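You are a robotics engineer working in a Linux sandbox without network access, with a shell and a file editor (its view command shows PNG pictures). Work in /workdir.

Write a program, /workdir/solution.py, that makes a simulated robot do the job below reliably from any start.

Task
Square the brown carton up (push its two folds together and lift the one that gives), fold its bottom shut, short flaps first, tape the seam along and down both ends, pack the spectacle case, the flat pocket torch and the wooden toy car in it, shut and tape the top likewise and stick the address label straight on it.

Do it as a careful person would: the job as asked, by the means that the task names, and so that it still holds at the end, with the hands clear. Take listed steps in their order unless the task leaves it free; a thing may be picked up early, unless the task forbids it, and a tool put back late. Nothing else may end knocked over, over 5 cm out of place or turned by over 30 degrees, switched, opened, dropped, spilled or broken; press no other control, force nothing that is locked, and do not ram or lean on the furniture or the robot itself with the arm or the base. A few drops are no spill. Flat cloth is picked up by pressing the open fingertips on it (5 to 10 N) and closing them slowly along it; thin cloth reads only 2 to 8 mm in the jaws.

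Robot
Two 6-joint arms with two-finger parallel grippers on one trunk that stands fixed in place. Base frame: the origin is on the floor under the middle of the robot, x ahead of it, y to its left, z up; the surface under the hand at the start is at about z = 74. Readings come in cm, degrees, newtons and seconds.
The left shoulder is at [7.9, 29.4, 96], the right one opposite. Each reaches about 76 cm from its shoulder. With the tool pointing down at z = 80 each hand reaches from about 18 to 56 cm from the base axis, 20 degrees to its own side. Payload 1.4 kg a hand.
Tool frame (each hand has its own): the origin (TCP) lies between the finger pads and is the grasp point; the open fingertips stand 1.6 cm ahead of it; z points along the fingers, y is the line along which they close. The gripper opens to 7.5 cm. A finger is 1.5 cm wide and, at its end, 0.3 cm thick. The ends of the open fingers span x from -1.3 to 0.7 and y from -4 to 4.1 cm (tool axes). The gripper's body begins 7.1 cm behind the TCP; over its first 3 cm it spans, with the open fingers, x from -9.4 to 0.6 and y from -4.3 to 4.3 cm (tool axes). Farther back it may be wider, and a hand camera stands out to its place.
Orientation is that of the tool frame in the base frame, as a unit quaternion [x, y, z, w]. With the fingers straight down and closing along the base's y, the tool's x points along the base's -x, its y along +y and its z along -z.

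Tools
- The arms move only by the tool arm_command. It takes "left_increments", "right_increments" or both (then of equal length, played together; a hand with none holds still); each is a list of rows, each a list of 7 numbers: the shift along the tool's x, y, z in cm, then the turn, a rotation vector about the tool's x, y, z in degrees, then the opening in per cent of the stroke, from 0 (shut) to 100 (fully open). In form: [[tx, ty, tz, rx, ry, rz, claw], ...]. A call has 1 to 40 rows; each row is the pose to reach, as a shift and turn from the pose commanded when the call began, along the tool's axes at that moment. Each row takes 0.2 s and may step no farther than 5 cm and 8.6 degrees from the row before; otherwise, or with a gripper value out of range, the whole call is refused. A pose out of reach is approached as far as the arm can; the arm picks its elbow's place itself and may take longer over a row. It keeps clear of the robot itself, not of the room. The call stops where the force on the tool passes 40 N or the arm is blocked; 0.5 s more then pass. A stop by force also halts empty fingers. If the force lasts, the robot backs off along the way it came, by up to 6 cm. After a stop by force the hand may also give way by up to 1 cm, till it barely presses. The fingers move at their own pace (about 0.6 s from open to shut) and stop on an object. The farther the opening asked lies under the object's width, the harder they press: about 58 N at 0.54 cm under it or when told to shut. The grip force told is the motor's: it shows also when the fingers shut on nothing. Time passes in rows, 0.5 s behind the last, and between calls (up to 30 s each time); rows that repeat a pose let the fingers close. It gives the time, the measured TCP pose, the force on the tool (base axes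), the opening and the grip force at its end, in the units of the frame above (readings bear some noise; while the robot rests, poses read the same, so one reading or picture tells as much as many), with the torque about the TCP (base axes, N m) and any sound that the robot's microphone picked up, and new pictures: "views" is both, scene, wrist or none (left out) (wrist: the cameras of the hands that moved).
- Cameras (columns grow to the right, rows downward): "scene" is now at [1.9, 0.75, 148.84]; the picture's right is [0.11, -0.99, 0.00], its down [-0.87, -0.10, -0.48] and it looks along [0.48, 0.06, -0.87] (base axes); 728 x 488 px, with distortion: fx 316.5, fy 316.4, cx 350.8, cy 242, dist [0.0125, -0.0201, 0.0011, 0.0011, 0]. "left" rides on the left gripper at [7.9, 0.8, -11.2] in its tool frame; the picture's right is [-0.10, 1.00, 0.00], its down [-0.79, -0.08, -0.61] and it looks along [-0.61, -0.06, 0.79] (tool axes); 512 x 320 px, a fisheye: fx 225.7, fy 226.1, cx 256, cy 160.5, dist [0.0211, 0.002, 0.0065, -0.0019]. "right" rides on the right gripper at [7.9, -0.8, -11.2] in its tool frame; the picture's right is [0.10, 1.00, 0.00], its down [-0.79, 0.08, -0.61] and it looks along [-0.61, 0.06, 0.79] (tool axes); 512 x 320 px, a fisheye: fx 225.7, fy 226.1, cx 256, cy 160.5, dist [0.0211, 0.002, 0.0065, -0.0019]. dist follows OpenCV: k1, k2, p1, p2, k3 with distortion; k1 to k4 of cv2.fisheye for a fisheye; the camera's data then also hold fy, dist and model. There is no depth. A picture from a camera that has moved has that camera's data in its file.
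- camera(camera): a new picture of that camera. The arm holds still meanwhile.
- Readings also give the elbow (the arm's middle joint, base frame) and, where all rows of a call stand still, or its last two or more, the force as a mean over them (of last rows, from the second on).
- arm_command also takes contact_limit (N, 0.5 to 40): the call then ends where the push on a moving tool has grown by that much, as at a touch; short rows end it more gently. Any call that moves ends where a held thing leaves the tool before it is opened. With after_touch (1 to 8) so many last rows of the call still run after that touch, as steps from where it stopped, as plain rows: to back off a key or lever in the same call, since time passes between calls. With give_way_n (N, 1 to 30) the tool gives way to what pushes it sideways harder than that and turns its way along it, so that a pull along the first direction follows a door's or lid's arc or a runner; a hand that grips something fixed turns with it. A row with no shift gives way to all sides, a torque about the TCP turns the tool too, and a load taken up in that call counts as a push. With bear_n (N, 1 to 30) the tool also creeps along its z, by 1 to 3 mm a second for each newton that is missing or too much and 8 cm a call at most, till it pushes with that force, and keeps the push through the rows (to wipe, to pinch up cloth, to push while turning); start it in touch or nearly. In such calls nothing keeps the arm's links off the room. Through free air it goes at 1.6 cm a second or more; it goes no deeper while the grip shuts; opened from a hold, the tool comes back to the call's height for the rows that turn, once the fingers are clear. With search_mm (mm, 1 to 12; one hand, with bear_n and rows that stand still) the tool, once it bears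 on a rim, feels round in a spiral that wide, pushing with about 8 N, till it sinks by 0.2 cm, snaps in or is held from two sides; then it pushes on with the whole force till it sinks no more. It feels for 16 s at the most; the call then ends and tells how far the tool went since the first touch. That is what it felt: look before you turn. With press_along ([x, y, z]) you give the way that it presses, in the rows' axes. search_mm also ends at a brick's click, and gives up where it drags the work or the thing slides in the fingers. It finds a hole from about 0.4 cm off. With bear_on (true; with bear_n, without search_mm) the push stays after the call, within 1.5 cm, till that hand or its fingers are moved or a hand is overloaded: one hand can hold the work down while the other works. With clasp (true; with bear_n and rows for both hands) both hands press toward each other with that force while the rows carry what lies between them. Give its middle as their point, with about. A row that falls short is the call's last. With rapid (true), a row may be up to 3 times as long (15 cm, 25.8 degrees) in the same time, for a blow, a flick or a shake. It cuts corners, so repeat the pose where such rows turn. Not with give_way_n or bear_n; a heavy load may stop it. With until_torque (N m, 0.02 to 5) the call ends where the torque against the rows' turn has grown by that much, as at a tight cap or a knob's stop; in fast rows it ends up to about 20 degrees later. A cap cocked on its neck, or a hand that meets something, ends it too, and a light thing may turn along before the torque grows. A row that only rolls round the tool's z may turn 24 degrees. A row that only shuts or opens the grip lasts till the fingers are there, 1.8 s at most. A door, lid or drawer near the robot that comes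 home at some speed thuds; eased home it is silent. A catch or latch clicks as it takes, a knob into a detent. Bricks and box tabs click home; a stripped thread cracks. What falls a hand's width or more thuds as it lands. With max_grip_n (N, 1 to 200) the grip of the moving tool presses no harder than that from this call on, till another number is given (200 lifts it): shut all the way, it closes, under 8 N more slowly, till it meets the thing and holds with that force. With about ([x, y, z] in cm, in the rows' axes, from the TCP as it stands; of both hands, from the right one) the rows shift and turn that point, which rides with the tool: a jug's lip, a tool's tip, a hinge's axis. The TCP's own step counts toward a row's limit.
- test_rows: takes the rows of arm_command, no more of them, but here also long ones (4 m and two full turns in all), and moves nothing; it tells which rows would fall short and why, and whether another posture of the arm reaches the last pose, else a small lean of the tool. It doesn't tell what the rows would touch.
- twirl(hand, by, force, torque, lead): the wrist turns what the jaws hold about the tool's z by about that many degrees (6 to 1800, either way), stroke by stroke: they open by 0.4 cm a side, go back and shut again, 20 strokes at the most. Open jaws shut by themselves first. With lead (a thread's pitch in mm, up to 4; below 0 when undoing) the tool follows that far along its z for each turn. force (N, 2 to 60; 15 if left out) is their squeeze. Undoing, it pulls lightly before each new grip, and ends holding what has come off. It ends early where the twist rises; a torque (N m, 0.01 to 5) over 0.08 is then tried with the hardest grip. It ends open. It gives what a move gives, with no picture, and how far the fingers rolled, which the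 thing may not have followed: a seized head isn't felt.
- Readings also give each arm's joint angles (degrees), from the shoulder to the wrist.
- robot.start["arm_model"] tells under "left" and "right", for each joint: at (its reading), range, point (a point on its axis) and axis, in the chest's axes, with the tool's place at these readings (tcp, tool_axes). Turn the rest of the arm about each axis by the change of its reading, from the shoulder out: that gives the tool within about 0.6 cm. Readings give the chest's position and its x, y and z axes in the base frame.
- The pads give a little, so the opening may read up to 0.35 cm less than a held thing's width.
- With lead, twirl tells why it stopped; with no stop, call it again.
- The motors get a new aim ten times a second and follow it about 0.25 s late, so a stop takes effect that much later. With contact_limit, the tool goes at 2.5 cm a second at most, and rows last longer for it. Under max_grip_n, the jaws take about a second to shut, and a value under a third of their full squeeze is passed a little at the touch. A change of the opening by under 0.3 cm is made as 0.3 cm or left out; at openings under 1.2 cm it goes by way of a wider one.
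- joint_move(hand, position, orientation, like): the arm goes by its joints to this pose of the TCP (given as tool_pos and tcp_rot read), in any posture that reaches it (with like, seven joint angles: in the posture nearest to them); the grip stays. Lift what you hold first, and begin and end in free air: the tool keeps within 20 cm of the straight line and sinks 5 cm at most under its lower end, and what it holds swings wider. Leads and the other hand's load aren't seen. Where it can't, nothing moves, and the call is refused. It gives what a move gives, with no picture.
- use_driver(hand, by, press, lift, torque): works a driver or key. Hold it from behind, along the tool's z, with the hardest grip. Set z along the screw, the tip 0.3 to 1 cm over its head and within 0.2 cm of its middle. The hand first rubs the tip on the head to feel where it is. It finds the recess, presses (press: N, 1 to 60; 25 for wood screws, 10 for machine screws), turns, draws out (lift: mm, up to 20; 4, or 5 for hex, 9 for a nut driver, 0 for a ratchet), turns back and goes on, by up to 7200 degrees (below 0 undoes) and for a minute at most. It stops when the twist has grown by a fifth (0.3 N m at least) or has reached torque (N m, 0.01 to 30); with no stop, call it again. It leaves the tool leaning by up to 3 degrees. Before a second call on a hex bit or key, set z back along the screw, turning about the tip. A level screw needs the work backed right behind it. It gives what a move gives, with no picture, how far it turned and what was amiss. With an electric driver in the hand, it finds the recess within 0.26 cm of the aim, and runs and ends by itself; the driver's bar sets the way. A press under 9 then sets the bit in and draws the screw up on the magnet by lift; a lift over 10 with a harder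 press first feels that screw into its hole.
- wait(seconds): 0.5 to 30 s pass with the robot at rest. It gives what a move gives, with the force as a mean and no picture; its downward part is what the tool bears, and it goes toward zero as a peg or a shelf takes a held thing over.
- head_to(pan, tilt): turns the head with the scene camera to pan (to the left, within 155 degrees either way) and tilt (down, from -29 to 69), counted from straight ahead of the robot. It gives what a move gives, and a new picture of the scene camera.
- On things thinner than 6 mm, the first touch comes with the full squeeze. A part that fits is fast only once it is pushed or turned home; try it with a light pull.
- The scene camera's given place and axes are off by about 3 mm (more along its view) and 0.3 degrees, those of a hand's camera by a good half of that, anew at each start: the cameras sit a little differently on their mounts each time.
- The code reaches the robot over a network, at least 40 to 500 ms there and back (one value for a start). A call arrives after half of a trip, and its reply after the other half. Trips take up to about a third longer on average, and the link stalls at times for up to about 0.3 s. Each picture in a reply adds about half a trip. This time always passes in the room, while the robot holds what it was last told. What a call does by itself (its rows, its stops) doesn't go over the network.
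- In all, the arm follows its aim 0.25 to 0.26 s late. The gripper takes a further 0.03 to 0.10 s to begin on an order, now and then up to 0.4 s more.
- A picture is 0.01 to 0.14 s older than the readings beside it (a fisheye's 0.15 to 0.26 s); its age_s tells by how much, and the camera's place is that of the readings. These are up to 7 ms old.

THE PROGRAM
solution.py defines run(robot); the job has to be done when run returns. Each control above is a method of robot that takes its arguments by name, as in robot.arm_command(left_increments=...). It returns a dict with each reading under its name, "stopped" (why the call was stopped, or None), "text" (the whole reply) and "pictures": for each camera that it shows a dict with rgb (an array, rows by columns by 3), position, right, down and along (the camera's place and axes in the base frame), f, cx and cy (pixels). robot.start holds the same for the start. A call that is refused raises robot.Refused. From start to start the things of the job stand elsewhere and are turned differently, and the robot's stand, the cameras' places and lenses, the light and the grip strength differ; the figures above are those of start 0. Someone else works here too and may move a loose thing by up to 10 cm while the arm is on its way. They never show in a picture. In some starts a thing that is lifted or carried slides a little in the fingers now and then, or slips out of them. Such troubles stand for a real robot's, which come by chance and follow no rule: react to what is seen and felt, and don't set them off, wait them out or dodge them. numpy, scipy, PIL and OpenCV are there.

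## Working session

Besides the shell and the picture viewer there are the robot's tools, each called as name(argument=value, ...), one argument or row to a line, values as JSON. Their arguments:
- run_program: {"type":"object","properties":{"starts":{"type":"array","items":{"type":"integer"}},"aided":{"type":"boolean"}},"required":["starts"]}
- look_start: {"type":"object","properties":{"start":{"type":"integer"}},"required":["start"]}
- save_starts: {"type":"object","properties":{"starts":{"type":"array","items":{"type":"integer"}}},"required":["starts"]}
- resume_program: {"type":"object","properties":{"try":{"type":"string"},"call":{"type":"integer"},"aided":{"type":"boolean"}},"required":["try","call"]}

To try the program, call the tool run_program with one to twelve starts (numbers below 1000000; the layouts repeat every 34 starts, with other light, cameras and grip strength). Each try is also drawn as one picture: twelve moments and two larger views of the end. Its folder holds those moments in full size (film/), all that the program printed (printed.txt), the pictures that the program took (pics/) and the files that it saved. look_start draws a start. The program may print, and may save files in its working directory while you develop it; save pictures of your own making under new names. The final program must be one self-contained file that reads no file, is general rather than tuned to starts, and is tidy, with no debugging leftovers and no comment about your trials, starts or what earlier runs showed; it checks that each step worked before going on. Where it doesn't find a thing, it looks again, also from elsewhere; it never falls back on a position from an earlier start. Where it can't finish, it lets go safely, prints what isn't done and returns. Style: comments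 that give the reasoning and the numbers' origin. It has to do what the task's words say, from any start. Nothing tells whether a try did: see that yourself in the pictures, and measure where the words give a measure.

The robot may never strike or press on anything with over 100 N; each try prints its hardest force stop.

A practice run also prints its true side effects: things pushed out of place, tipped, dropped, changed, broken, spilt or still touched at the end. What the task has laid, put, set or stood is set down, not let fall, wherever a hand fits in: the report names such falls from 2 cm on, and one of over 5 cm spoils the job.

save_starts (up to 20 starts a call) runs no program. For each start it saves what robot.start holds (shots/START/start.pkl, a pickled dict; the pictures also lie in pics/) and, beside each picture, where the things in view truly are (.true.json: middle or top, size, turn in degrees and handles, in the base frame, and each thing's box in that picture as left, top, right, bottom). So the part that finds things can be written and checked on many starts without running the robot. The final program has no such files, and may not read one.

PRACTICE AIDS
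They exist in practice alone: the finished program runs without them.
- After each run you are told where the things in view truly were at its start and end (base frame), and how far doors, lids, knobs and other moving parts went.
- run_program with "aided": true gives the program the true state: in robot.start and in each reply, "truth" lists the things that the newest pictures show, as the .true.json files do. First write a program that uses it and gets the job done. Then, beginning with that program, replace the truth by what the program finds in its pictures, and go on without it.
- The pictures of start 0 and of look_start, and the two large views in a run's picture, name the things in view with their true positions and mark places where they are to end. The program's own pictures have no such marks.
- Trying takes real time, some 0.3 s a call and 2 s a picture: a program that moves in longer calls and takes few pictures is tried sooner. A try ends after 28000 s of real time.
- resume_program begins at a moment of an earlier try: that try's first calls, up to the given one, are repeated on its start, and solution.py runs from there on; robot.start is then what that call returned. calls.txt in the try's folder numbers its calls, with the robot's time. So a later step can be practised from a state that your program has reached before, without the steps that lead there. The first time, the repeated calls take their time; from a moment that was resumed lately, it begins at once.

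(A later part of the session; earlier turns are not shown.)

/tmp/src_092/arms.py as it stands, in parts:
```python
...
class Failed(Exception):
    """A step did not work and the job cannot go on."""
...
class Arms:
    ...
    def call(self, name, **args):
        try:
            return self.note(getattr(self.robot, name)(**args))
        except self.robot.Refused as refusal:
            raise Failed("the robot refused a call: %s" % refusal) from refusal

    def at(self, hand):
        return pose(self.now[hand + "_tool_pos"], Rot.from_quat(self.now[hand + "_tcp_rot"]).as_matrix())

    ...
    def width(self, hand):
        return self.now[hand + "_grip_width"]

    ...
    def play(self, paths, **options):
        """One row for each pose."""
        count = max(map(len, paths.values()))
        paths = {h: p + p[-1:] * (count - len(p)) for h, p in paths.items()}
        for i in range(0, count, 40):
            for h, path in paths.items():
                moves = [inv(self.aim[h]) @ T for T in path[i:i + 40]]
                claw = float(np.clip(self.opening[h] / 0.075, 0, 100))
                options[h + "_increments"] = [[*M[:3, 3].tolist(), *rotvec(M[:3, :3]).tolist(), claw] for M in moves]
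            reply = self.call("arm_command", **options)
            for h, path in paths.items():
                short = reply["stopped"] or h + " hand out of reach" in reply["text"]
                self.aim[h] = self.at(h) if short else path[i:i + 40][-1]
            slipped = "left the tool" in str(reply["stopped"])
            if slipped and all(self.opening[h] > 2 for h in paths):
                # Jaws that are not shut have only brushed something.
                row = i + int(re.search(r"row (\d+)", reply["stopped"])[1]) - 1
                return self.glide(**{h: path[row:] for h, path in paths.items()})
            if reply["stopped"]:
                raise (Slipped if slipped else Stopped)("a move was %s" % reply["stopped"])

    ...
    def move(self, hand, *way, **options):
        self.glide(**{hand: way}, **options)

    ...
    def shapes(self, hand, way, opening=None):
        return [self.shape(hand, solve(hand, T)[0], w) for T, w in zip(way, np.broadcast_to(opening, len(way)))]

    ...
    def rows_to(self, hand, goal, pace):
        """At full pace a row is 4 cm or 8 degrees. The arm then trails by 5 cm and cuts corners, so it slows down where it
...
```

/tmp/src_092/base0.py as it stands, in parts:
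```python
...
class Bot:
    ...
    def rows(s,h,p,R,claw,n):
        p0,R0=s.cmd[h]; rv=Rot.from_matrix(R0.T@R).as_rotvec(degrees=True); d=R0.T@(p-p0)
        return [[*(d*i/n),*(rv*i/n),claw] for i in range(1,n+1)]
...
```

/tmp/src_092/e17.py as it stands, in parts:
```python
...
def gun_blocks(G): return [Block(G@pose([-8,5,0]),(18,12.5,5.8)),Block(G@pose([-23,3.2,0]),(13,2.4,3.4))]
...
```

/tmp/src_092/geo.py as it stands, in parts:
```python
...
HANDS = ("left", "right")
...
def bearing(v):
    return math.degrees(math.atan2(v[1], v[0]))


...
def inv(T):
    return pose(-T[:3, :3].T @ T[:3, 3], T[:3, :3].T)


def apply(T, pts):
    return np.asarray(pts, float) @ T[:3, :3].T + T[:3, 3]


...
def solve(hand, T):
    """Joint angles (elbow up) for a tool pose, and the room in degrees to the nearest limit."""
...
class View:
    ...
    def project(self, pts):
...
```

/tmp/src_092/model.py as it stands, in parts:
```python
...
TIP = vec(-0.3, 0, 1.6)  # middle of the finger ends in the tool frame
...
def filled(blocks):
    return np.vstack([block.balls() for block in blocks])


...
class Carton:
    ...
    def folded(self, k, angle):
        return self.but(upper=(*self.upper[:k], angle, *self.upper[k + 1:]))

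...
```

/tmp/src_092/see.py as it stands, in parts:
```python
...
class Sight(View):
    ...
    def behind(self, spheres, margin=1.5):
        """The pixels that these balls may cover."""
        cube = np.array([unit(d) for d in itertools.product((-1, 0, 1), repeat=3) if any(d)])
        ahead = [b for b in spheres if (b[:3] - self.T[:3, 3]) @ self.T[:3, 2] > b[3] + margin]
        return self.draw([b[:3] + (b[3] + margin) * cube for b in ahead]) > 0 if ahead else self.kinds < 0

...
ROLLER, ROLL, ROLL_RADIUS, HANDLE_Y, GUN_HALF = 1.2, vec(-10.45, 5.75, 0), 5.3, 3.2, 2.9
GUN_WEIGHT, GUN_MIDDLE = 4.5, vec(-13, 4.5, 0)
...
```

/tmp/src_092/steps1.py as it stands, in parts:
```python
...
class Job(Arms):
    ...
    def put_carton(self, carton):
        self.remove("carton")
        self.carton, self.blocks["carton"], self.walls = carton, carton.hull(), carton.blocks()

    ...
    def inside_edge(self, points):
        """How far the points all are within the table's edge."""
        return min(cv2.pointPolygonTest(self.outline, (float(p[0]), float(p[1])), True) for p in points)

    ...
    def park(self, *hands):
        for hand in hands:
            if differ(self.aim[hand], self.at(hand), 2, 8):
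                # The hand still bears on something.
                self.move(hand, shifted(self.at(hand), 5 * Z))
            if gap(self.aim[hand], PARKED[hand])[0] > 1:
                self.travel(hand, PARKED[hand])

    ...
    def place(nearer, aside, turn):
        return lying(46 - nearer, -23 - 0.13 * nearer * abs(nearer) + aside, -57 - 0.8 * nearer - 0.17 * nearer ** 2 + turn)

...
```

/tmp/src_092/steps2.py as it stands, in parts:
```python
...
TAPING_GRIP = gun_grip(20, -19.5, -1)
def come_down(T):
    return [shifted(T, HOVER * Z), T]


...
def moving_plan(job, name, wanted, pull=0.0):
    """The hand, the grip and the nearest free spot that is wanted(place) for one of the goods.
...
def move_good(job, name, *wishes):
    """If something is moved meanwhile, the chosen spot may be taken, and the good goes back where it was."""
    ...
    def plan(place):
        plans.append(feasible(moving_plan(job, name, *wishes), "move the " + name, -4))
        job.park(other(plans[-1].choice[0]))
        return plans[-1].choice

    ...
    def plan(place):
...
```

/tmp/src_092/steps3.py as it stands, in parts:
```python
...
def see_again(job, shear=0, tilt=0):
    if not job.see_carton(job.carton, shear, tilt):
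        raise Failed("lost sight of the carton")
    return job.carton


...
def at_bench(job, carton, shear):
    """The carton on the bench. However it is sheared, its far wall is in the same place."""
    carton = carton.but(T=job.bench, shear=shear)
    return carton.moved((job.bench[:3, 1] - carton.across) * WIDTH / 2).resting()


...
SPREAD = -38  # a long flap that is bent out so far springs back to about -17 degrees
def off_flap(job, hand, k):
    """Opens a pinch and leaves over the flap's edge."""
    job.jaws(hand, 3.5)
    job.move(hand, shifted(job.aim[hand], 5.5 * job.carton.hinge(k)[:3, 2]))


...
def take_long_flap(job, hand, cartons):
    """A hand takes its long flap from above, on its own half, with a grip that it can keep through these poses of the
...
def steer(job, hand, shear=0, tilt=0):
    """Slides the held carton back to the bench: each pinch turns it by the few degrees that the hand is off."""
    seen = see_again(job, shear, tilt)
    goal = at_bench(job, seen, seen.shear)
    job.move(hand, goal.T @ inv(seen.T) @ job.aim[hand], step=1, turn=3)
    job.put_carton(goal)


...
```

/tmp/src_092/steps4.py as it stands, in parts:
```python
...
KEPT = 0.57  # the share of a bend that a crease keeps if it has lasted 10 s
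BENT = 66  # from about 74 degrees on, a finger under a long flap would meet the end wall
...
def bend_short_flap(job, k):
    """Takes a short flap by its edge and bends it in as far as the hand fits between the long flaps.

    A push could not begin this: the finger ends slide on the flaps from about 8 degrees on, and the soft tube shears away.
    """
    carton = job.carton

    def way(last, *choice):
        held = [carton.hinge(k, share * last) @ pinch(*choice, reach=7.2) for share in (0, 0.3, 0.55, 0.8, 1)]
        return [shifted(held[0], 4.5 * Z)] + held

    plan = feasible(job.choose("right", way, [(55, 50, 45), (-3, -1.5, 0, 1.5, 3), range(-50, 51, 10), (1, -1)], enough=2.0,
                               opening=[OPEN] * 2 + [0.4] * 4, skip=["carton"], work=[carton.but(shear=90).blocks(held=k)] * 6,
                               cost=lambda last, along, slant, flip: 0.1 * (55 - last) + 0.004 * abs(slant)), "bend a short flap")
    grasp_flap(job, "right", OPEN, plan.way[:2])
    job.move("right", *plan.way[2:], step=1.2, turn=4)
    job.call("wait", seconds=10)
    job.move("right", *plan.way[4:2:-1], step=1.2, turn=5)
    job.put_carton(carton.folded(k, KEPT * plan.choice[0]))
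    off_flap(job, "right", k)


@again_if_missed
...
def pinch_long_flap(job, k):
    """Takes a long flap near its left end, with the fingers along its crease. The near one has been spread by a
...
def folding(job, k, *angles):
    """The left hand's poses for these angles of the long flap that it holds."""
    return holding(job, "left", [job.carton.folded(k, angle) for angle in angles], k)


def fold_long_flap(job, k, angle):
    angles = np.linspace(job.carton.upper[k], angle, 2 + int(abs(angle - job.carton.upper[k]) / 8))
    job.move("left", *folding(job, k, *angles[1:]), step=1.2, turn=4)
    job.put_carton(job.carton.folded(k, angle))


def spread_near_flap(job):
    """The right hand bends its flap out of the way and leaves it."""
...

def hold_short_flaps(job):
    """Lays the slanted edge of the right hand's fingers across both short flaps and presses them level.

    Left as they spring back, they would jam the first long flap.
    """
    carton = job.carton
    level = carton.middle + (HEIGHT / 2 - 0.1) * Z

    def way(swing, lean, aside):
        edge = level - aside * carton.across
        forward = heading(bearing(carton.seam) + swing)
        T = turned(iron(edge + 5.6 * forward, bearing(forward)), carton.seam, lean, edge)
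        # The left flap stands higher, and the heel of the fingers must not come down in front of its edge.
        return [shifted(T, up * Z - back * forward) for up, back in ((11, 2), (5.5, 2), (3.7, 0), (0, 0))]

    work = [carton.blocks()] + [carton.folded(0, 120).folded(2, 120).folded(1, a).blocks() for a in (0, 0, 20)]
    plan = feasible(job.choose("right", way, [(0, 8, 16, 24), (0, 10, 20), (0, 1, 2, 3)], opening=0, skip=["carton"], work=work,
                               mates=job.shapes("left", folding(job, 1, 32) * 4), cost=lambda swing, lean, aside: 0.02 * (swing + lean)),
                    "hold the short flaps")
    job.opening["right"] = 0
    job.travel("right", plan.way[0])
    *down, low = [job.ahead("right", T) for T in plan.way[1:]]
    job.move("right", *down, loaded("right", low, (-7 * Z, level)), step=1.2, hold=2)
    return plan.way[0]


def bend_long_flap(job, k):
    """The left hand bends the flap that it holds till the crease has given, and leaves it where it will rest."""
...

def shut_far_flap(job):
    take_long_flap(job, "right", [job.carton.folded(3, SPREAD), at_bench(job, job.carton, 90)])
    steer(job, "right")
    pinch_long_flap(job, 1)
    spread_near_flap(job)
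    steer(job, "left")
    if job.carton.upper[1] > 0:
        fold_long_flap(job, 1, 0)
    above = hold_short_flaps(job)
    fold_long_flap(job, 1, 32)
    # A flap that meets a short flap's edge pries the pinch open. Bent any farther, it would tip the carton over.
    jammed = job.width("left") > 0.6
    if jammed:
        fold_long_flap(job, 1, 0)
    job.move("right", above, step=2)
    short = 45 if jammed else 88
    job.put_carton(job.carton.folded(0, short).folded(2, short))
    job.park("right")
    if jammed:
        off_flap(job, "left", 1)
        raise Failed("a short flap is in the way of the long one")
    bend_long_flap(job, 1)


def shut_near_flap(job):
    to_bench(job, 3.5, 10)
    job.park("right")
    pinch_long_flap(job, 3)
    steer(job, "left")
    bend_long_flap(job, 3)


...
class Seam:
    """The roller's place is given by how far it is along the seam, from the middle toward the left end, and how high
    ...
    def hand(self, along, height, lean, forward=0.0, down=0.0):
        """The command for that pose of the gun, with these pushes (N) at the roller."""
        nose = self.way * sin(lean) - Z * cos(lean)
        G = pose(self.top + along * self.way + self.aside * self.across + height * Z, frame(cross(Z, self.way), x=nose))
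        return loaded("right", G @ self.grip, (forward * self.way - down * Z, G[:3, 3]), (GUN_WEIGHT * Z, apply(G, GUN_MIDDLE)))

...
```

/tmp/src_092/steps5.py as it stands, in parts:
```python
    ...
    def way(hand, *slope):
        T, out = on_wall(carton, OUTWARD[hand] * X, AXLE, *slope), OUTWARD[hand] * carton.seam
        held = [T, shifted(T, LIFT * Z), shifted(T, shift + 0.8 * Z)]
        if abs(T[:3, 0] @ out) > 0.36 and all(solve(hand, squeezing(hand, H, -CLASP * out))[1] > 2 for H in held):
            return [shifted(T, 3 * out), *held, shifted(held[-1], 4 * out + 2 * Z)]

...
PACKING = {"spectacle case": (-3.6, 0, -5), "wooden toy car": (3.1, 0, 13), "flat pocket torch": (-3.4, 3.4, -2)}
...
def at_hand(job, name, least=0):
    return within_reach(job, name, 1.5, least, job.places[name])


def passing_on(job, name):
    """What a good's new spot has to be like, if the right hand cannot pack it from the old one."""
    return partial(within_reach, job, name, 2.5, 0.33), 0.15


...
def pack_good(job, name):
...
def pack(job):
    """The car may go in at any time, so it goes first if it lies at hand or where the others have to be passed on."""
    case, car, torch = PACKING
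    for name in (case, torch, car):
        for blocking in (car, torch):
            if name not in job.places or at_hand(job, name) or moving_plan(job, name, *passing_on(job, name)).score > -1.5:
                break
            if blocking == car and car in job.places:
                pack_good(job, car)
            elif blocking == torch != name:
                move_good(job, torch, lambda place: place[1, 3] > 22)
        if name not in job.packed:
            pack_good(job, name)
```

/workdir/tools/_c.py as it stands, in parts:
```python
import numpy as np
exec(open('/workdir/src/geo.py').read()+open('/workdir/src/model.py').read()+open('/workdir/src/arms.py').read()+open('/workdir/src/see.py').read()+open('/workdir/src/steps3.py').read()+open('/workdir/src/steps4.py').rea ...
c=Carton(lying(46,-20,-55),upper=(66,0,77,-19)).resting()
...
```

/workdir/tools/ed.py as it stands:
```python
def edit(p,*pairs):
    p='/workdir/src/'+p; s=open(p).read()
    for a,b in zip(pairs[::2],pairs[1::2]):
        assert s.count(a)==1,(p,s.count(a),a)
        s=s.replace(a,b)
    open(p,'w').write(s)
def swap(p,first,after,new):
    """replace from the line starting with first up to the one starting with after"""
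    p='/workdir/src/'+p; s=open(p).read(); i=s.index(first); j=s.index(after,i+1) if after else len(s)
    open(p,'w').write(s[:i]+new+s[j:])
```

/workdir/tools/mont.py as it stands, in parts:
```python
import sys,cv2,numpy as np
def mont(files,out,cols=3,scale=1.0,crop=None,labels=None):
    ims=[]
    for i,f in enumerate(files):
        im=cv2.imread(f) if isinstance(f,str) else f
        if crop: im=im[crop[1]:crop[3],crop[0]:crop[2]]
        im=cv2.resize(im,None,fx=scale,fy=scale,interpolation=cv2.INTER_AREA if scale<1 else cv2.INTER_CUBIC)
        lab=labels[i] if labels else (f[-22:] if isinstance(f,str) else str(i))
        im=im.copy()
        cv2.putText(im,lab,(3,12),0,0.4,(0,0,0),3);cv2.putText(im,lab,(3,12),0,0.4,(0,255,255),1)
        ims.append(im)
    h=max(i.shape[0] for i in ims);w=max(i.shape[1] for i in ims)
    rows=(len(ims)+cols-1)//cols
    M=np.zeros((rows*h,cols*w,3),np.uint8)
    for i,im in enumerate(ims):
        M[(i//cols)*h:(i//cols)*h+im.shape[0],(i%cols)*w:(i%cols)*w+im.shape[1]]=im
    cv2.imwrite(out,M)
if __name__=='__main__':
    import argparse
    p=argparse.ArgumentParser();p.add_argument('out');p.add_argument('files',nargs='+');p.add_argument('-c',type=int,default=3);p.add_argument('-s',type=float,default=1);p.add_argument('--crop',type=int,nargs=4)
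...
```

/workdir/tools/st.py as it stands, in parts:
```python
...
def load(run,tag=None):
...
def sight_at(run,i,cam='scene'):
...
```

```bash
cd /workdir; cat > /tmp/e.py <<'E'
exec(open('/workdir/tools/ed.py').read())
edit('arms.py','''            for h, path in paths.items():
                short = reply["stopped"] or h + " hand out of reach" in reply["text"]
                self.aim[h] = self.at(h) if short else path[i:i + 40][-1]
''','''            for h, path in paths.items():
                self.aim[h] = self.at(h) if h + " hand out of reach" in reply["text"] else path[i:i + 40][-1]
            if reply["stopped"]:
                # A stop takes the command back to the reading, also for a hand that did not move.
                self.aim = {h: self.at(h) for h in HANDS}
''')
edit('steps5.py','''    case, car, torch = PACKING
    for name in (case, torch, car):
        for blocking in (car, torch):
            if name not in job.places or at_hand(job, name) or moving_plan(job, name, *passing_on(job, name)).score > -1.5:
                break
            if blocking == car and car in job.places:
                pack_good(job, car)
            elif blocking == torch != name:
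                move_good(job, torch, lambda place: place[1, 3] > 22)
''','''    def packable(name):
        return at_hand(job, name) or moving_plan(job, name, *passing_on(job, name)).score > -1.5

    case, car, torch = PACKING
    for name in (case, torch, car):
        for blocking, shift_it in ((car, False), (torch, True), (car, True)):
            if name not in job.places or packable(name):
                break
            if blocking == name or blocking not in job.places:
                continue
            if blocking == car and packable(car):
                pack_good(job, car)
            elif shift_it and job.places[blocking][1, 3] < 20:
                move_good(job, blocking, lambda place: place[1, 3] > 22)
''','''"""The car may go in at any time, so it goes first if it lies at hand or where the others have to be passed on."""''',
'''"""Both hands reach only a small patch of the table, where the goods are passed on. What is in the way there goes
    to the left, but the car may as well go in first."""''')
edit('steps4.py','''def hold_short_flaps(job):''','''def hold_short_flaps(job, long_flap):''',
'''job.shapes("left", folding(job, 1, 32) * 4), cost=lambda swing, lean, aside: 0.02 * (swing + lean)),
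                    "hold the short flaps")''','''job.shapes("left", folding(job, 1, long_flap) * 4),
                               cost=lambda swing, lean, aside: 0.02 * (swing + lean)), "hold the short flaps")''')
swap('steps4.py','def shut_far_flap(job):','def shut_near_flap(job):','''def lap_far_flap(job, angle):
    """Folds the far long flap by that angle over the short ones while they are held down, and then on alone.

    A flap that is wedged on a short flap's edge pries the pinch open, so that tells whether it worked.
    """
    if job.carton.upper[1] > 0:
        fold_long_flap(job, 1, 0)
    above, sprung = hold_short_flaps(job, angle), job.carton.upper
    fold_long_flap(job, 1, angle)
    free = job.width("left") < 0.6
    job.move("right", above, step=2)
    job.put_carton(job.carton.folded(0, 88).folded(2, 88))
    job.park("right")
    if free:
        fold_long_flap(job, 1, BENT)
    if free and job.width("left") < 0.45:
        return True
    fold_long_flap(job, 1, 0)
    job.put_carton(job.carton.folded(0, sprung[0]).folded(2, sprung[2]))
    return False


def shut_far_flap(job):
    take_long_flap(job, "right", [job.carton.folded(3, SPREAD), at_bench(job, job.carton, 90)])
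    steer(job, "right")
    pinch_long_flap(job, 1)
    spread_near_flap(job)
    steer(job, "left")
    # It slides on the short flaps from about 26 degrees on, but the hand's error may leave it 10 degrees behind.
    if not any(lap_far_flap(job, angle) for angle in (32, 42, 48)):
        off_flap(job, "left", 1)
        job.put_carton(job.carton.folded(0, 45).folded(2, 45))
        raise Failed("a short flap is in the way of the long one")
    bend_long_flap(job, 1)


''')
edit('steps4.py','''    job.call("wait", seconds=10)
    job.move("right", *plan.way[-2::-1], step=1.5)
    for k in bent:
        job.put_carton(job.carton.folded(k, KEPT * 88))
    see_again(job)
''','''    steep = (felt - apply(plan.way[-1], TIP))[2] > 3
    job.call("wait", seconds=0.5 if steep else 10)
    job.move("right", *plan.way[-2::-1], step=1.5)
    if steep:
        job.put_carton(job.carton.folded(bent[-1], 15))
        raise Failed("a long flap stands too steep to be pressed down")
    for k in bent:
        job.put_carton(job.carton.folded(k, KEPT * 88))
    see_again(job)
''')
E
cat tools/ed.py; python3 /tmp/e.py; grep -n "def shut_far_flap" -B3 -A22 src/steps4.py | head -50; sed -n 171,215p src/see.py; sed -n 1,150p src/see.py
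```

```text
def edit(p,*pairs):
    p='/workdir/src/'+p; s=open(p).read()
    for a,b in zip(pairs[::2],pairs[1::2]):
        assert s.count(a)==1,(p,s.count(a),a)
        s=s.replace(a,b)
    open(p,'w').write(s)
def swap(p,first,after,new):
    """replace from the line starting with first up to the one starting with after"""
    p='/workdir/src/'+p; s=open(p).read(); i=s.index(first); j=s.index(after,i+1) if after else len(s)
    open(p,'w').write(s[:i]+new+s[j:])
302-    return False
303-
304-
305:def shut_far_flap(job):
306-    take_long_flap(job, "right", [job.carton.folded(3, SPREAD), at_bench(job, job.carton, 90)])
307-    steer(job, "right")
308-    pinch_long_flap(job, 1)
309-    spread_near_flap(job)
310-    steer(job, "left")
311-    # It slides on the short flaps from about 26 degrees on, but the hand's error may leave it 10 degrees behind.
312-    if not any(lap_far_flap(job, angle) for angle in (32, 42, 48)):
313-        off_flap(job, "left", 1)
314-        job.put_carton(job.carton.folded(0, 45).folded(2, 45))
315-        raise Failed("a short flap is in the way of the long one")
316-    bend_long_flap(job, 1)
317-
318-
319-def shut_near_flap(job):
320-    to_bench(job, 3.5, 10)
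321-    job.park("right")
322-    pinch_long_flap(job, 3)
323-    steer(job, "left")
324-    bend_long_flap(job, 3)
325-
326-
327-def shut_end(job):
# The tape gun's frame has its origin in the roller, x from the handle toward the roller, y to the side
# of the roll, and z along the roller. Sizes from the pictures.
ROLLER, ROLL, ROLL_RADIUS, HANDLE_Y, GUN_HALF = 1.2, vec(-10.45, 5.75, 0), 5.3, 3.2, 2.9
GUN_WEIGHT, GUN_MIDDLE = 4.5, vec(-13, 4.5, 0)


def gun_solids(G):
    handle = [(x - 23.05, y + HANDLE_Y) for x, y in oblong(13.1, 2.2)]
    return [prism(G, circle(*ROLL[:2], ROLL_RADIUS), -2.45, 2.45), prism(G, handle, -1.6, 1.6)]


def gun_blocks(G):
    return [Block(G @ pose([-8, 5, 0]), (18, 12.5, 5.8)), Block(G @ pose([-23, HANDLE_Y, 0]), (13, 2.4, 3.4))]


def find_gun(sight, allowed):
    """A strip of tape has the roll's colour too, so the blue handle has to show."""
    score, from_roll = (sight.mask("tape", "blue") & allowed) * 1.0 - sight.mask("table"), pose(GUN_HALF * Z - ROLL)
    for seed in sight.blobs(sight.mask("tape") & allowed, TABLE + 4, 15):
        T = sight.search(score, lambda T: gun_solids(T @ from_roll), [seed], range(0, 360, 10), 0.6, True)
        handle = None if T is None else sight.draw(gun_solids(T @ from_roll)[1:]) > 0
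        if T is not None and (handle & sight.mask("blue")).sum() >= 0.2 * handle.sum():
            return T @ from_roll
    return None


def flat_solids(T):
    return [prism(T, oblong(LENGTH + WIDTH, HEIGHT + 2 * FLAP - 0.3), 0.1, 1.1)]


def find_flat_carton(sight, allowed):
    """The middle of the flat carton, with x along its walls toward the robot's right."""
    own = sight.mask("card") & allowed
    seeds = sight.blobs(own, TABLE + 1, 300)
    return sight.search(own * 1.0 - sight.mask("table"), flat_solids, seeds, range(-170, -9, 10), 0.5)


# The label, with x toward its yellow head, lies on top of its feeder and juts out at the other end.
LABEL, FEEDER = (11.4, 7.6), (11.8, 12.0, 7.5)


def label_solids(T):
    return [prism(T, oblong(*LABEL), 0, 0)]




# ---------------------------------------------------------------- seeing
# Colours as log(red / green) and log(blue / green), less those of the table. That cancels the
# light and the camera's cast: what is left varies by about 0.03.
TINTS = {"table": (0, 0), "card": (0.4, -0.16), "tape": (0.6, -0.5), "red": (0.98, 0.28), "blue": (-0.22, 0.55),
         "lime": (-0.6, -0.5), "grey": (0.17, 0.17), "floor": (0.7, 0)}


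def log_colours(rgb):
    c = np.log(cv2.GaussianBlur(rgb, (0, 0), 0.8).astype(np.float32) + 4)
    return np.dstack([c[..., 0] - c[..., 1], c[..., 2] - c[..., 1], c[..., 1]])


def table_colour(rgb):
    """The colour of the dull green table, or None if hardly any of it shows."""
    c = log_colours(rgb)
    green = (np.abs(c[..., 0] + 0.18) < 0.15) & (np.abs(c[..., 1] + 0.3) < 0.2)
    return np.median(c[green], 0) if green.mean() > 0.03 else None


def corners(block):
    return apply(block.T, np.array(list(itertools.product((-1, 1), repeat=3))) * block.half)


def prism(T, outline, low, high):
    """The points of an outline in the xy plane of T, at two heights."""
    return apply(T, [[x, y, z] for x, y in outline for z in (low, high)])


def oblong(length, width, round_by=0.0):
    return [(i * (length / 2 - a), j * (width / 2 - b)) for i in (-1, 1) for j in (-1, 1)
            for a, b in ((round_by, 0), (0, round_by))]


def circle(x, y, radius):
    return [(x + radius * cos(a), y + radius * sin(a)) for a in range(0, 360, 20)]


def lying(x, y, yaw):
    return pose([x, y, TABLE], rot(Z, yaw))


def grown(mask, by):
    return cv2.dilate(mask.astype(np.uint8), cv2.getStructuringElement(cv2.MORPH_ELLIPSE, (2 * by + 1,) * 2)) > 0


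class Sight(View):
    """A view whose pixels are sorted by colour. Things are found by fitting their outlines to these."""

    def __init__(self, pic, table, tcp=None):
        super().__init__(pic)
        self.tcp = tcp  # of the hand that carries the camera
        c = log_colours(self.rgb) - table
        self.light = c[..., 2]
        self.kinds = np.argmin([np.hypot(c[..., 0] - a, c[..., 1] - b) for a, b in TINTS.values()], 0)
        # The fingers are so dark that their tint means nothing.
        self.kinds[self.light < -2.0] = list(TINTS).index("grey")

    def mask(self, *names):
        return np.isin(self.kinds, [list(TINTS).index(name) for name in names])

    def draw(self, solids, window=None, zoom=1):
        """The silhouette of convex solids, each given by its points, within a window (x, y, width, height)."""
        x, y, w, h = window or (0, 0, *self.kinds.shape[::-1])
        canvas = np.zeros((h * zoom, w * zoom), np.uint8)
        px = ((self.project(np.vstack(solids)) - (x, y) + 0.5) * zoom - 0.5) * 16
        for part in np.split(px.round().astype(np.int32), np.cumsum([len(s) for s in solids])[:-1]):
            cv2.fillConvexPoly(canvas, cv2.convexHull(part), 1, shift=4)
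        return canvas

    def behind(self, spheres, margin=1.5):
        """The pixels that these balls may cover."""
        cube = np.array([unit(d) for d in itertools.product((-1, 0, 1), repeat=3) if any(d)])
        ahead = [b for b in spheres if (b[:3] - self.T[:3, 3]) @ self.T[:3, 2] > b[3] + margin]
        return self.draw([b[:3] + (b[3] + margin) * cube for b in ahead]) > 0 if ahead else self.kinds < 0

    def blobs(self, mask, z, least):
        """The middles, on the level z, of the three largest patches that cover at least so many square cm."""
        _, _, stats, middles = cv2.connectedComponentsWithStats(mask.astype(np.uint8))
        found = []
        for i in 1 + np.argsort(-stats[1:, 4])[:3]:
            p = self.on_plane(middles[i], z * Z)[0]
            if stats[i, 4] * (np.linalg.norm(p - self.T[:3, 3]) / self.K[0, 0]) ** 2 > least:
                found.append(p)
        return found

    def fit(self, score, solids, starts, spread):
        """The parameters whose silhouette gathers the most score (1 for the thing, -1 against it, 0 unknown).

        The search begins at the best of the starts; what the picture leaves open stays there. Also gives
        the shares of the silhouette that speak for it and against it.
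        """
        score, spread = score.astype(np.float32), np.asarray(spread, float)
        start = np.asarray(max(starts, key=lambda p: score[self.draw(solids(*p)) > 0].sum()), float)
        window = cv2.boundingRect(grown(self.draw(solids(*start)), 25).astype(np.uint8))
        x, y, w, h = window
        if not w:
            return start, 0.0, 1.0
        zoom = 3 if w * h < 12000 else 2
        fine = cv2.resize(score[y:y + h, x:x + w], None, fx=zoom, fy=zoom)

        def loss(p):
            inside = self.draw(solids(*p), window, zoom)
            return 5 * np.sum(((p - start) / spread) ** 2) - cv2.mean(fine, inside)[0] * cv2.countNonZero(inside) / zoom**2

        best = start
        for size in (1, -0.5, 0.25):
            simplex = np.vstack([best, best + np.diag(spread * size)])
            options = dict(initial_simplex=simplex, xatol=0.05, fatol=0.5, maxfev=70 * len(start))
            best = minimize(loss, best, method="Nelder-Mead", options=options).x
        inside = fine[self.draw(solids(*best), window, zoom) > 0]
        return (best, np.mean(inside > 0.5), np.mean(inside < -0.5)) if len(inside) else (start, 0.0, 1.0)

    def search(self, score, solids, seeds, yaws, least, long=False):
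        """The pose on the table of a thing whose solids(pose) lie round one of the seeds, or None.

        A hand is tilted by some degrees against its reading. To its camera the table then seems tilted, which would
        misplace a long thing by 3 cm if it were not fitted too.
        """
        def seen(x, y, yaw, *tilt):
            T = lying(x, y, yaw)
            return solids(pose(self.tcp, from_rotvec([*tilt, 0])) @ shifted(T, -self.tcp) if tilt else T)

        count = 5 if long and self.fisheye else 3
        # The seed of a long thing is off if the picture's edge cuts it.
        shifts = (0, -2.5, 2.5) if long else (0,)
        for p in seeds:
            starts = [(p[0] + x, p[1] + y, yaw, 0, 0)[:count] for x in shifts for y in shifts for yaw in yaws]
            found, share, against = self.fit(score, seen, starts, (2, 2, 12, 3, 3)[:count])
            if share > least and against < max(0.12, 0.25 * share):
                return lying(*found[:3])
        return None

    def dark_line(self, T, length, piece, ground):
        """The sharpest dark line that runs along x within 3 cm of the origin of T, with such ground on both sides.
        Gives its y, and by how much the best piece of it is darker."""
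        xs, ys = np.arange(-length / 2, length / 2, 0.25), np.arange(-3.8, 3.8, 0.1)
        px = self.project(apply(T, [[x, y, 0] for x in xs for y in ys])).reshape(len(xs), len(ys), 2).astype(np.float32)
        light, ground = (cv2.remap(image.astype(np.float32), px, None, cv2.INTER_LINEAR) for image in (self.light, ground))
        depth = (np.minimum(light[:, :-16], light[:, 16:]) - light[:, 8:-8]) * (ground[:, :-16] * ground[:, 16:] > 0.99)
        depth = cv2.blur(depth, (3, 4 * piece), borderType=cv2.BORDER_CONSTANT).max(0)
        return ys[8 + depth.argmax()], depth.max()

    def table(self):
        """The outline of the table top in the base frame."""
        solid = cv2.morphologyEx(self.mask("table").astype(np.uint8), cv2.MORPH_OPEN, np.ones((7, 7)))
        hull = cv2.convexHull(cv2.findNonZero(solid))
        return cv2.convexHull(self.on_plane(hull[:, 0], TABLE * Z)[:, :2].astype(np.float32))
```

```bash
cd /workdir; cat > /tmp/q5.py <<'E'
import glob,pickle,numpy as np
n=0
for d in sorted(glob.glob('/workdir/runs/0[7-9]*_start*')):
    try: L=pickle.load(open(d+'/log.pkl','rb'))
    except: continue
    n+=len(L)>500
    for i,l in enumerate(L):
        if l.get('stopped') and 'right hand): the held thing' in l['stopped']:
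            p=next(L[k] for k in range(i-1,-1,-1) if 'right_tool_pos' in L[k])
            if not 1.9<p['right_grip_width']<2.6: continue
            g=[t for k in range(i,min(i+8,len(L))) for t in L[k].get('truth') or [] if t['name']=='blue tape gun']
            g=g[-1] if g else {}
            c=g.get('centre',[0,0,0])
            print(d[14:],i,l['stopped'][8:18],l['right_tool_pos'],'->',c,g.get('yaw'),g.get('tilt'),'r %.0f'%np.hypot(c[0]-6,c[1]+30))
print(n)
E
./py /tmp/q5.py; grep -n "def route" -A48 src/arms.py
```

```text
070_start7 21 in row 4 ( [49.84, -61.37, 81.57] -> [56.6, -58.2, 76.9] 2.0 0 r 58
077_start3 190 in row 4 ( [46.96, -63.1, 85.33] -> [46.8, -65.3, 76.9] 6.0 0 r 54
079_start3 199 in row 4 ( [44.42, -65.62, 81.79] -> [48.0, -63.4, 76.9] 15.0 0 r 54
080_start15 236 in row 40  [54.65, -37.15, 114.13] -> [57.5, -19.1, 76.9] 121.0 0 r 53
081_start62 686 in row 4 ( [35.43, -70.05, 82.09] -> [41.5, -67.9, 76.9] 7.0 0 r 52
081_start62 698 in row 5 ( [42.13, -60.96, 81.12] -> [43.3, -66.8, 76.9] 23.0 0 r 52
082_start74 272 in row 40  [41.47, -69.46, 85.5] -> [47.1, -72.4, 76.9] 8.0 0 r 59
083_start104 663 in row 40  [37.02, -71.87, 86.08] -> [42.8, -70.5, 76.9] 49.0 0 r 55
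083_start111 476 in row 4 ( [38.05, -60.47, 82.01] -> [43.6, -59.1, 76.9] 18.0 0 r 48
083_start124 268 in row 4 ( [44.01, -68.09, 81.64] -> [48.5, -64.2, 76.9] 19.0 0 r 55
083_start124 289 in row 8 ( [47.59, -64.22, 88.81] -> [50.6, -65.6, 76.9] 26.0 0 r 57
084_start145 10 in row 4 ( [41.74, -52.89, 82.19] -> [49.1, -52.6, 76.9] 0.0 0 r 49
084_start154 622 in row 23  [51.7, -52.98, 97.59] -> [77.4, -49.1, 76.7] 89.0 176 r 74
092_start210 234 in row 20  [51.61, -57.58, 98.55] -> [72.1, -60.5, 78.5] 91.0 138 r 73
092_start213 421 in row 37  [40.89, -59.88, 89.88] -> [43.3, -66.9, 76.9] 67.0 0 r 52
092_start213 466 in row 13  [47.15, -63.36, 94.14] -> [57.4, -71.1, 76.9] 36.0 0 r 66
092_start218 249 in row 4 ( [50.9, -57.27, 84.89] -> [52.5, -57.4, 76.9] 24.0 0 r 54
092_start224 277 in row 32  [49.05, -59.81, 96.67] -> [69.1, -63.4, 76.8] 68.0 174 r 71
69
214:    def route(self, hand, goal, keep=3.0):
215-        """Joint angles along a free way to a pose: straight if possible, else by two random trees."""
216-        mate = self.body(other(hand))
217-        ends = [np.clip(solve(hand, T)[0], Q_LO + 0.5, Q_HI - 0.5) for T in (self.aim[hand], goal)]
218-        tight = [self.clearances(hand, q, mate) for q in ends]
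219-        places = [chain(hand, q)[0][:3, 3] for q in ends]
220-
221-        def free(q):
222-            # Less room has to do close to an end that has less itself.
223-            p = chain(hand, q)[0][:3, 3]
224-            need = np.minimum(*[c - 1 / keep + 0.09 * keep * np.linalg.norm(p - e) for c, e in zip(tight, places)])
225-            return all(self.clearances(hand, q, mate) > np.minimum(keep, need))
226-
227-        def joined(a, b):
228-            n = int(np.abs((b - a) * vec(1, 1, 0.8, 0.5, 0.5, 0.4)).max() / 2) + 1
229-            return all(free(a + (b - a) * k / n) for k in sorted(range(1, n + 1), key=lambda k: -(k & -k)))
230-
231-        if joined(*ends):
232-            return ends
233-        trees = [[(q, None)] for q in ends]
234-        for tree, T in zip(trees, (self.aim[hand], goal)):
235-            # From a tight spot, the way out is mostly upward or backward.
236-            for q, margin in (solve(hand, shifted(drawn_back(T, back), up * Z)) for back in (0, 6) for up in (5, 14)):
237-                if margin > 0 and joined(tree[0][0], q):
238-                    tree.append((q, tree[0]))
239-        lo = np.maximum(np.minimum(*ends) - 50, vec(-100, -60, -70, -80, -75, -112))
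240-        hi = np.minimum(np.maximum(*ends) + 50, vec(100, 80, 80, 84, 75, 112))
241-        for k in range(int(1200 / keep)):
242-            mine, theirs = trees[k % 2], trees[1 - k % 2]
243-            target = theirs[k // 2][0] if k < 2 * len(theirs) and k < 10 else self.random.uniform(lo, hi)
244-            near = min(mine, key=lambda node: np.linalg.norm(node[0] - target))
245-            q = near[0] + (target - near[0]) * min(1, 35 / np.linalg.norm(target - near[0]))
246-            if not joined(near[0], q):
247-                continue
248-            mine.append((q, near))
249-            meet = min(theirs, key=lambda node: np.linalg.norm(node[0] - q))
250-            if joined(q, meet[0]):
251-                halves = [[], []]
252-                for half, node in zip(halves, (mine[-1], meet) if k % 2 == 0 else (meet, mine[-1])):
253-                    while node:
254-                        half.append(node[0])
255-                        node = node[1]
256-                way = halves[0][::-1] + halves[1]
257-                for _ in range(40):
258-                    i, j = sorted(self.random.choice(len(way) - 1, 2))
259-                    a, b = (way[n] + (way[n + 1] - way[n]) * self.random.uniform() for n in (i, j))
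260-                    if i < j and joined(a, b):
261-                        way[i + 1:j + 1] = [a, b]
262-                return way
```

```bash
cd /workdir; ./py tools/pic.py 092_start210 241 242 -c 2 -s 1.5; cp /tmp/m.png /tmp/m1.png; ./py tools/pic.py 092_start224 282 284 -c 2 -s 1.5; ./py - <<'E'
import cv2,numpy as np
a,b=cv2.imread('/tmp/m1.png'),cv2.imread('/tmp/m.png'); print(a.shape,b.shape)
E
ls runs/092_start210/pics | tail -42 | head -8;  ls runs/092_start224/pics | tail -42 | head -8; cat tools/pic.py
```

```text
(450, 960, 3) (450, 960, 3)
305_scene.json
305_scene.png
306_scene.json
306_scene.png
307_scene.json
307_scene.png
308_scene.json
308_scene.png
350_scene.json
350_scene.png
351_scene.json
351_scene.png
352_scene.json
352_scene.png
353_scene.json
353_scene.png
# ./py tools/pic.py RUN_startN i j ... [-c cols] [-s scale] [-z 1 = no crop]: pictures of these log entries -> /tmp/m.png
import sys,glob,os,cv2
sys.path.insert(0,'/workdir/tools')
from mont import mont
a=sys.argv[1:]; opt={}
for k in('-c','-s','-z'):
    if k in a: i=a.index(k); opt[k]=float(a[i+1]); del a[i:i+2]
files=[];labs=[]
for w in a:
    if 'start' in w:
        d='/workdir/runs/'+w; run=w
        pics=sorted(glob.glob(d+'/pics/*.png'),key=lambda f:int(os.path.basename(f).split('_')[0])); pics=[p for p in pics if not os.path.basename(p).startswith('000')]
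        idx=[int(l.split()[0]) for l in open(d+'/calls.txt') if l.split()[-1] in('camera','head_to')][-len(pics):]
        if os.path.exists(d+'/offset'): idx=[i-int(open(d+'/offset').read()) for i in idx]
        continue
    k=min(range(len(idx)),key=lambda k:abs(idx[k]-int(w))); im=cv2.imread(pics[k])
    if not opt.get('-z'): im=im[30:330,230:550] if 'scene' in pics[k] else im[10:310,96:416]
    files.append(im); labs.append(f'{run} #{idx[k]}')
mont(files,'/tmp/m.png',int(opt.get('-c',3)),opt.get('-s',1.6),None,labs)
```

```bash
cd /workdir; ./build e40 >/dev/null; ./py - <<'E'
exec(open('/workdir/tools/st.py').read())
ims=[]
for run,i,p in(('092_start224',283,(69,-63,77)),('092_start210',242,(72,-60,77)),('084_start154',630,(77,-49,77)),('092_start213',472,(57,-71,77))):
    s=sight_at(run,i); u,v=s.project([p])[0].astype(int)
    x0,y0=max(0,u-60),max(0,v-40)
    a=s.rgb[y0:y0+80,x0:x0+120,::-1]; pal=np.array([[0,120,0],[80,130,180],[0,140,255],[0,0,200],[255,80,0],[0,255,100],[200,200,200],[40,40,120]],np.uint8)
    b=pal[s.kinds[y0:y0+80,x0:x0+120]]
    ims.append(np.vstack([cv2.resize(k,(360,240),interpolation=cv2.INTER_CUBIC if k is a else cv2.INTER_NEAREST) for k in(a,b)]))
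cv2.imwrite('/tmp/m.png',np.hstack(ims))
E
```

```text
(no output)
```

View /tmp/m.png

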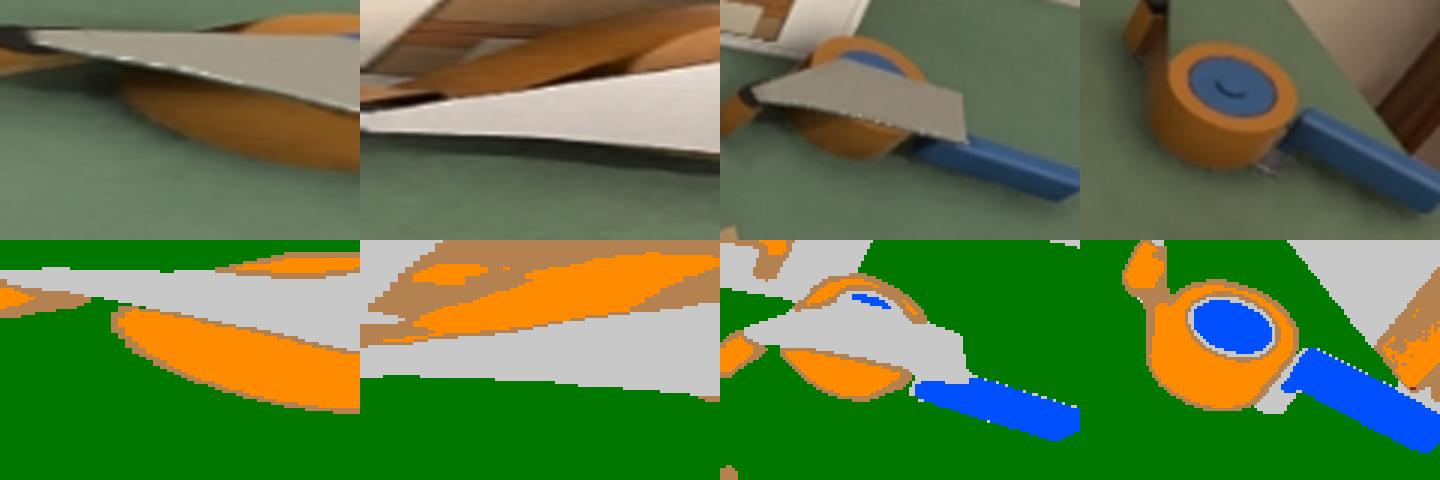

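```bash
cd /workdir; cat > /tmp/q6.py <<'E'
exec(open('/workdir/tools/st.py').read())
def show(job,rows):
    for T in rows[::3]+rows[-1:]:
        G=T@inv(TAPING_GRIP); c=apply(G,GUN_MIDDLE); b=filled(gun_blocks(G))
        print('  tcp',T[:3,3].round(),'com',c.round(),'r %.0f'%math.dist(c[:2],(6,-30)),'low %.0f'%((b[:,2]-b[:,3]).min()-74),'tilt %.0f'%np.degrees(np.arccos(G[2,2])),'nose az %.0f dz %.1f'%(bearing(G[:3,0]),G[2,0]),'edge %.0f'%job.inside_edge([c]),solve('right',T)[0].round())
for run,i in(('092_start210',233),('092_start224',276)):
    job=load(run,i); print(run)
    if '210' in run: goal=Seam(job.carton).hand(-10,ROLLER+2.5,4)
    else: goal=come_down(job.held['right'][2]@TAPING_GRIP)[0]
    show(job,job.rows_to('right',goal,.6))
E
./py /tmp/q6.py; grep -n "def clearances" -B22 -A14 src/arms.py | sed -n 1,60p; grep -n "Q_LO" src/geo.py | head -3
```

```text
092_start210
  tcp [ 40. -71.  83.] com [ 46. -68.  84.] r 55 low 6 tilt 3 nose az 14 dz 0.0 edge 23 [-61.  56. -27.  54.  19. 106.]
  tcp [ 43. -69.  86.] com [ 48. -65.  87.] r 55 low 9 tilt 9 nose az 25 dz 0.0 edge 26 [-58.  53. -27.  53.  21.  98.]
  tcp [ 45. -67.  89.] com [ 50. -62.  90.] r 54 low 11 tilt 16 nose az 36 dz 0.1 edge 28 [-55.  50. -28.  52.  24.  90.]
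  tcp [ 48. -65.  92.] com [ 51. -59.  92.] r 54 low 13 tilt 24 nose az 47 dz 0.0 edge 29 [-52.  47. -28.  51.  26.  82.]
  tcp [ 49. -62.  95.] com [ 52. -56.  95.] r 53 low 16 tilt 31 nose az 58 dz 0.0 edge 30 [-49.  44. -29.  50.  28.  74.]
  tcp [ 51. -59.  98.] com [ 52. -53.  97.] r 52 low 17 tilt 38 nose az 68 dz -0.1 edge 30 [-46.  41. -29.  49.  30.  66.]
  tcp [ 52. -56. 101.] com [ 53. -50.  99.] r 51 low 17 tilt 45 nose az 77 dz -0.1 edge 31 [-43.  38. -29.  48.  32.  58.]
  tcp [ 54. -53. 104.] com [ 53. -47. 101.] r 50 low 18 tilt 52 nose az 86 dz -0.3 edge 31 [-39.  36. -30.  48.  35.  50.]
  tcp [ 54. -50. 107.] com [ 53. -45. 103.] r 49 low 18 tilt 59 nose az 94 dz -0.4 edge 31 [-36.  33. -30.  47.  37.  42.]
  tcp [ 55. -47. 109.] com [ 53. -42. 105.] r 49 low 19 tilt 66 nose az 100 dz -0.5 edge 31 [-33.  30. -30.  46.  39.  34.]
  tcp [ 55. -44. 112.] com [ 53. -40. 107.] r 48 low 19 tilt 72 nose az 106 dz -0.6 edge 31 [-30.  27. -30.  45.  41.  26.]
  tcp [ 55. -41. 113.] com [ 53. -38. 108.] r 47 low 19 tilt 78 nose az 113 dz -0.7 edge 31 [-27.  24. -29.  44.  43.  16.]
  tcp [ 54. -38. 115.] com [ 53. -36. 109.] r 47 low 20 tilt 83 nose az 118 dz -0.9 edge 31 [-24.  20. -27.  42.  46.   6.]
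  tcp [ 54. -35. 117.] com [ 53. -34. 110.] r 47 low 21 tilt 88 nose az 121 dz -0.9 edge 31 [-21.  17. -25.  41.  48.  -3.]
  tcp [ 53. -32. 117.] com [ 53. -33. 111.] r 47 low 22 tilt 90 nose az 120 dz -1.0 edge 31 [-18.  13. -20.  37.  50. -13.]
  tcp [ 53. -30. 117.] com [ 53. -31. 110.] r 47 low 22 tilt 92 nose az 71 dz -1.0 edge 31 [-15.   9. -13.  33.  52. -22.]
  tcp [ 53. -30. 117.] com [ 53. -31. 110.] r 47 low 22 tilt 92 nose az 71 dz -1.0 edge 31 [-15.   9. -13.  33.  52. -22.]
092_start224
  tcp [ 31.  -3. 123.] com [ 33.  -6. 117.] r 36 low 28 tilt 94 nose az -38 dz -1.0 edge 6 [ 60. -19.   3.  32. -26.  -9.]
  tcp [ 34.  -8. 126.] com [ 36. -10. 120.] r 36 low 32 tilt 95 nose az -39 dz -1.0 edge 9 [ 50. -17.  -6.  38. -22. -10.]
  tcp [ 36. -13. 130.] com [ 38. -16. 124.] r 35 low 35 tilt 97 nose az -40 dz -1.0 edge 11 [ 40. -16. -15.  44. -19. -11.]
  tcp [ 37. -18. 133.] com [ 38. -21. 127.] r 34 low 38 tilt 99 nose az -41 dz -1.0 edge 12 [ 30. -15. -24.  50. -16. -12.]
  tcp [ 38. -24. 135.] com [ 39. -26. 129.] r 33 low 40 tilt 100 nose az -39 dz -1.0 edge 12 [ 19. -12. -33.  54. -12. -10.]
  tcp [ 42. -23. 133.] com [ 42. -25. 126.] r 37 low 38 tilt 97 nose az 10 dz -1.0 edge 15 [ 14.  -7. -31.  52.  -8.   2.]
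  tcp [ 46. -24. 130.] com [ 46. -24. 123.] r 40 low 34 tilt 94 nose az 74 dz -1.0 edge 19 [  9.  -3. -30.  49.  -4.  14.]
  tcp [ 49. -25. 127.] com [ 49. -24. 121.] r 43 low 32 tilt 89 nose az 87 dz -0.9 edge 22 [  4.   2. -29.  46.  -1.  26.]
  tcp [ 53. -27. 124.] com [ 52. -24. 119.] r 47 low 30 tilt 84 nose az 88 dz -0.8 edge 25 [ -1.   6. -27.  43.   3.  38.]
  tcp [ 55. -29. 122.] com [ 55. -25. 117.] r 49 low 29 tilt 79 nose az 86 dz -0.7 edge 28 [ -5.  11. -26.  40.   6.  49.]
  tcp [ 58. -32. 119.] com [ 57. -27. 115.] r 52 low 28 tilt 73 nose az 83 dz -0.5 edge 31 [ -9.  15. -25.  38.  10.  59.]
  tcp [ 59. -34. 117.] com [ 60. -29. 113.] r 54 low 28 tilt 67 nose az 80 dz -0.4 edge 33 [-13.  18. -24.  35.  12.  69.]
  tcp [ 60. -38. 113.] com [ 60. -32. 110.] r 54 low 26 tilt 61 nose az 76 dz -0.3 edge 33 [-17.  22. -23.  36.  13.  73.]
  tcp [ 60. -42. 109.] com [ 60. -36. 107.] r 55 low 24 tilt 54 nose az 72 dz -0.2 edge 34 [-21.  25. -22.  38.  14.  77.]
  tcp [ 59. -45. 106.] com [ 60. -39. 104.] r 55 low 21 tilt 48 nose az 68 dz -0.2 edge 33 [-25.  28. -21.  39.  15.  80.]
  tcp [ 58. -49. 102.] com [ 60. -43. 101.] r 55 low 19 tilt 42 nose az 63 dz -0.1 edge 33 [-29.  31. -20.  40.  15.  83.]
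  tcp [ 56. -52.  99.] com [ 59. -46.  98.] r 55 low 17 tilt 35 nose az 57 dz -0.1 edge 32 [-33.  34. -20.  41.  16.  86.]
  tcp [ 54. -55.  95.] com [ 57. -49.  95.] r 55 low 15 tilt 29 nose az 52 dz -0.1 edge 31 [-37.  37. -19.  43.  16.  90.]
  tcp [ 52. -58.  92.] com [ 56. -52.  92.] r 54 low 13 tilt 23 nose az 45 dz -0.0 edge 29 [-41.  41. -18.  44.  17.  93.]
  tcp [ 49. -61.  88.] com [ 53. -56.  88.] r 54 low 10 tilt 14 nose az 36 dz -0.0 edge 26 [-46.  45. -17.  46.  18.  98.]
  tcp [ 44. -64.  83.] com [ 49. -60.  83.] r 53 low 6 tilt 4 nose az 26 dz 0.0 edge 23 [-52.  49. -16.  47.  19. 103.]
  tcp [ 42. -65.  81.] com [ 48. -61.  81.] r 52 low 4 tilt 0 nose az 21 dz 0.0 edge 21 [-55.  52. -15.  48.  19. 105.]
186-        self.move(hand, goal, step=1)
187-        for _ in range(3):
188-            self.move(hand, loaded(hand, goal, (push, apply(T, TIP))), step=1, hold=2)
189-            if (self.tip(hand) - apply(T, TIP)) @ unit(force) > 1.5:
190-                raise Stopped("there is nothing to press on")
191-            push = push + 0.8 * (force + self.force(hand) - free)
192-
193-    def body(self, hand):
194-        """Balls round an arm where it is now."""
195-        return self.shape(hand, solve(hand, self.at(hand))[0])
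196-
197-    def shape(self, hand, q, opening=None):
198-        """Balls round an arm and what it holds."""
199-        b = balls(hand, q, self.opening[hand] if opening is None else opening)
200-        load = self.load[hand]
201-        if len(load):
202-            b = np.vstack([np.column_stack([apply(chain(hand, q)[0], load[:, :3]), load[:, 3]]), b])
203-        return b
204-
205-    def shapes(self, hand, way, opening=None):
206-        return [self.shape(hand, solve(hand, T)[0], w) for T, w in zip(way, np.broadcast_to(opening, len(way)))]
207-
208:    def clearances(self, hand, q, mate):
209-        """The room between an arm and each thing that it could run into."""
210-        b = self.shape(hand, q)
211-        return vec(*[room(b, blocks) for blocks in (*self.blocks.values(), self.walls)],
212-                   (b[:, 2] - b[:, 3]).min() - TABLE, own_room(hand, b), between(b, mate))
213-
214-    def route(self, hand, goal, keep=3.0):
215-        """Joint angles along a free way to a pose: straight if possible, else by two random trees."""
216-        mate = self.body(other(hand))
217-        ends = [np.clip(solve(hand, T)[0], Q_LO + 0.5, Q_HI - 0.5) for T in (self.aim[hand], goal)]
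218-        tight = [self.clearances(hand, q, mate) for q in ends]
219-        places = [chain(hand, q)[0][:3, 3] for q in ends]
220-
221-        def free(q):
222-            # Less room has to do close to an end that has less itself.
124:Q_LO, Q_HI = vec(-148, -88, -88, -88, -88, -118), vec(148, 118, 85, 88, 88, 118)
157:    return q, min((q - Q_LO).min(), (Q_HI - q).min(), 5 * (a + b - 0.3 - d))
```

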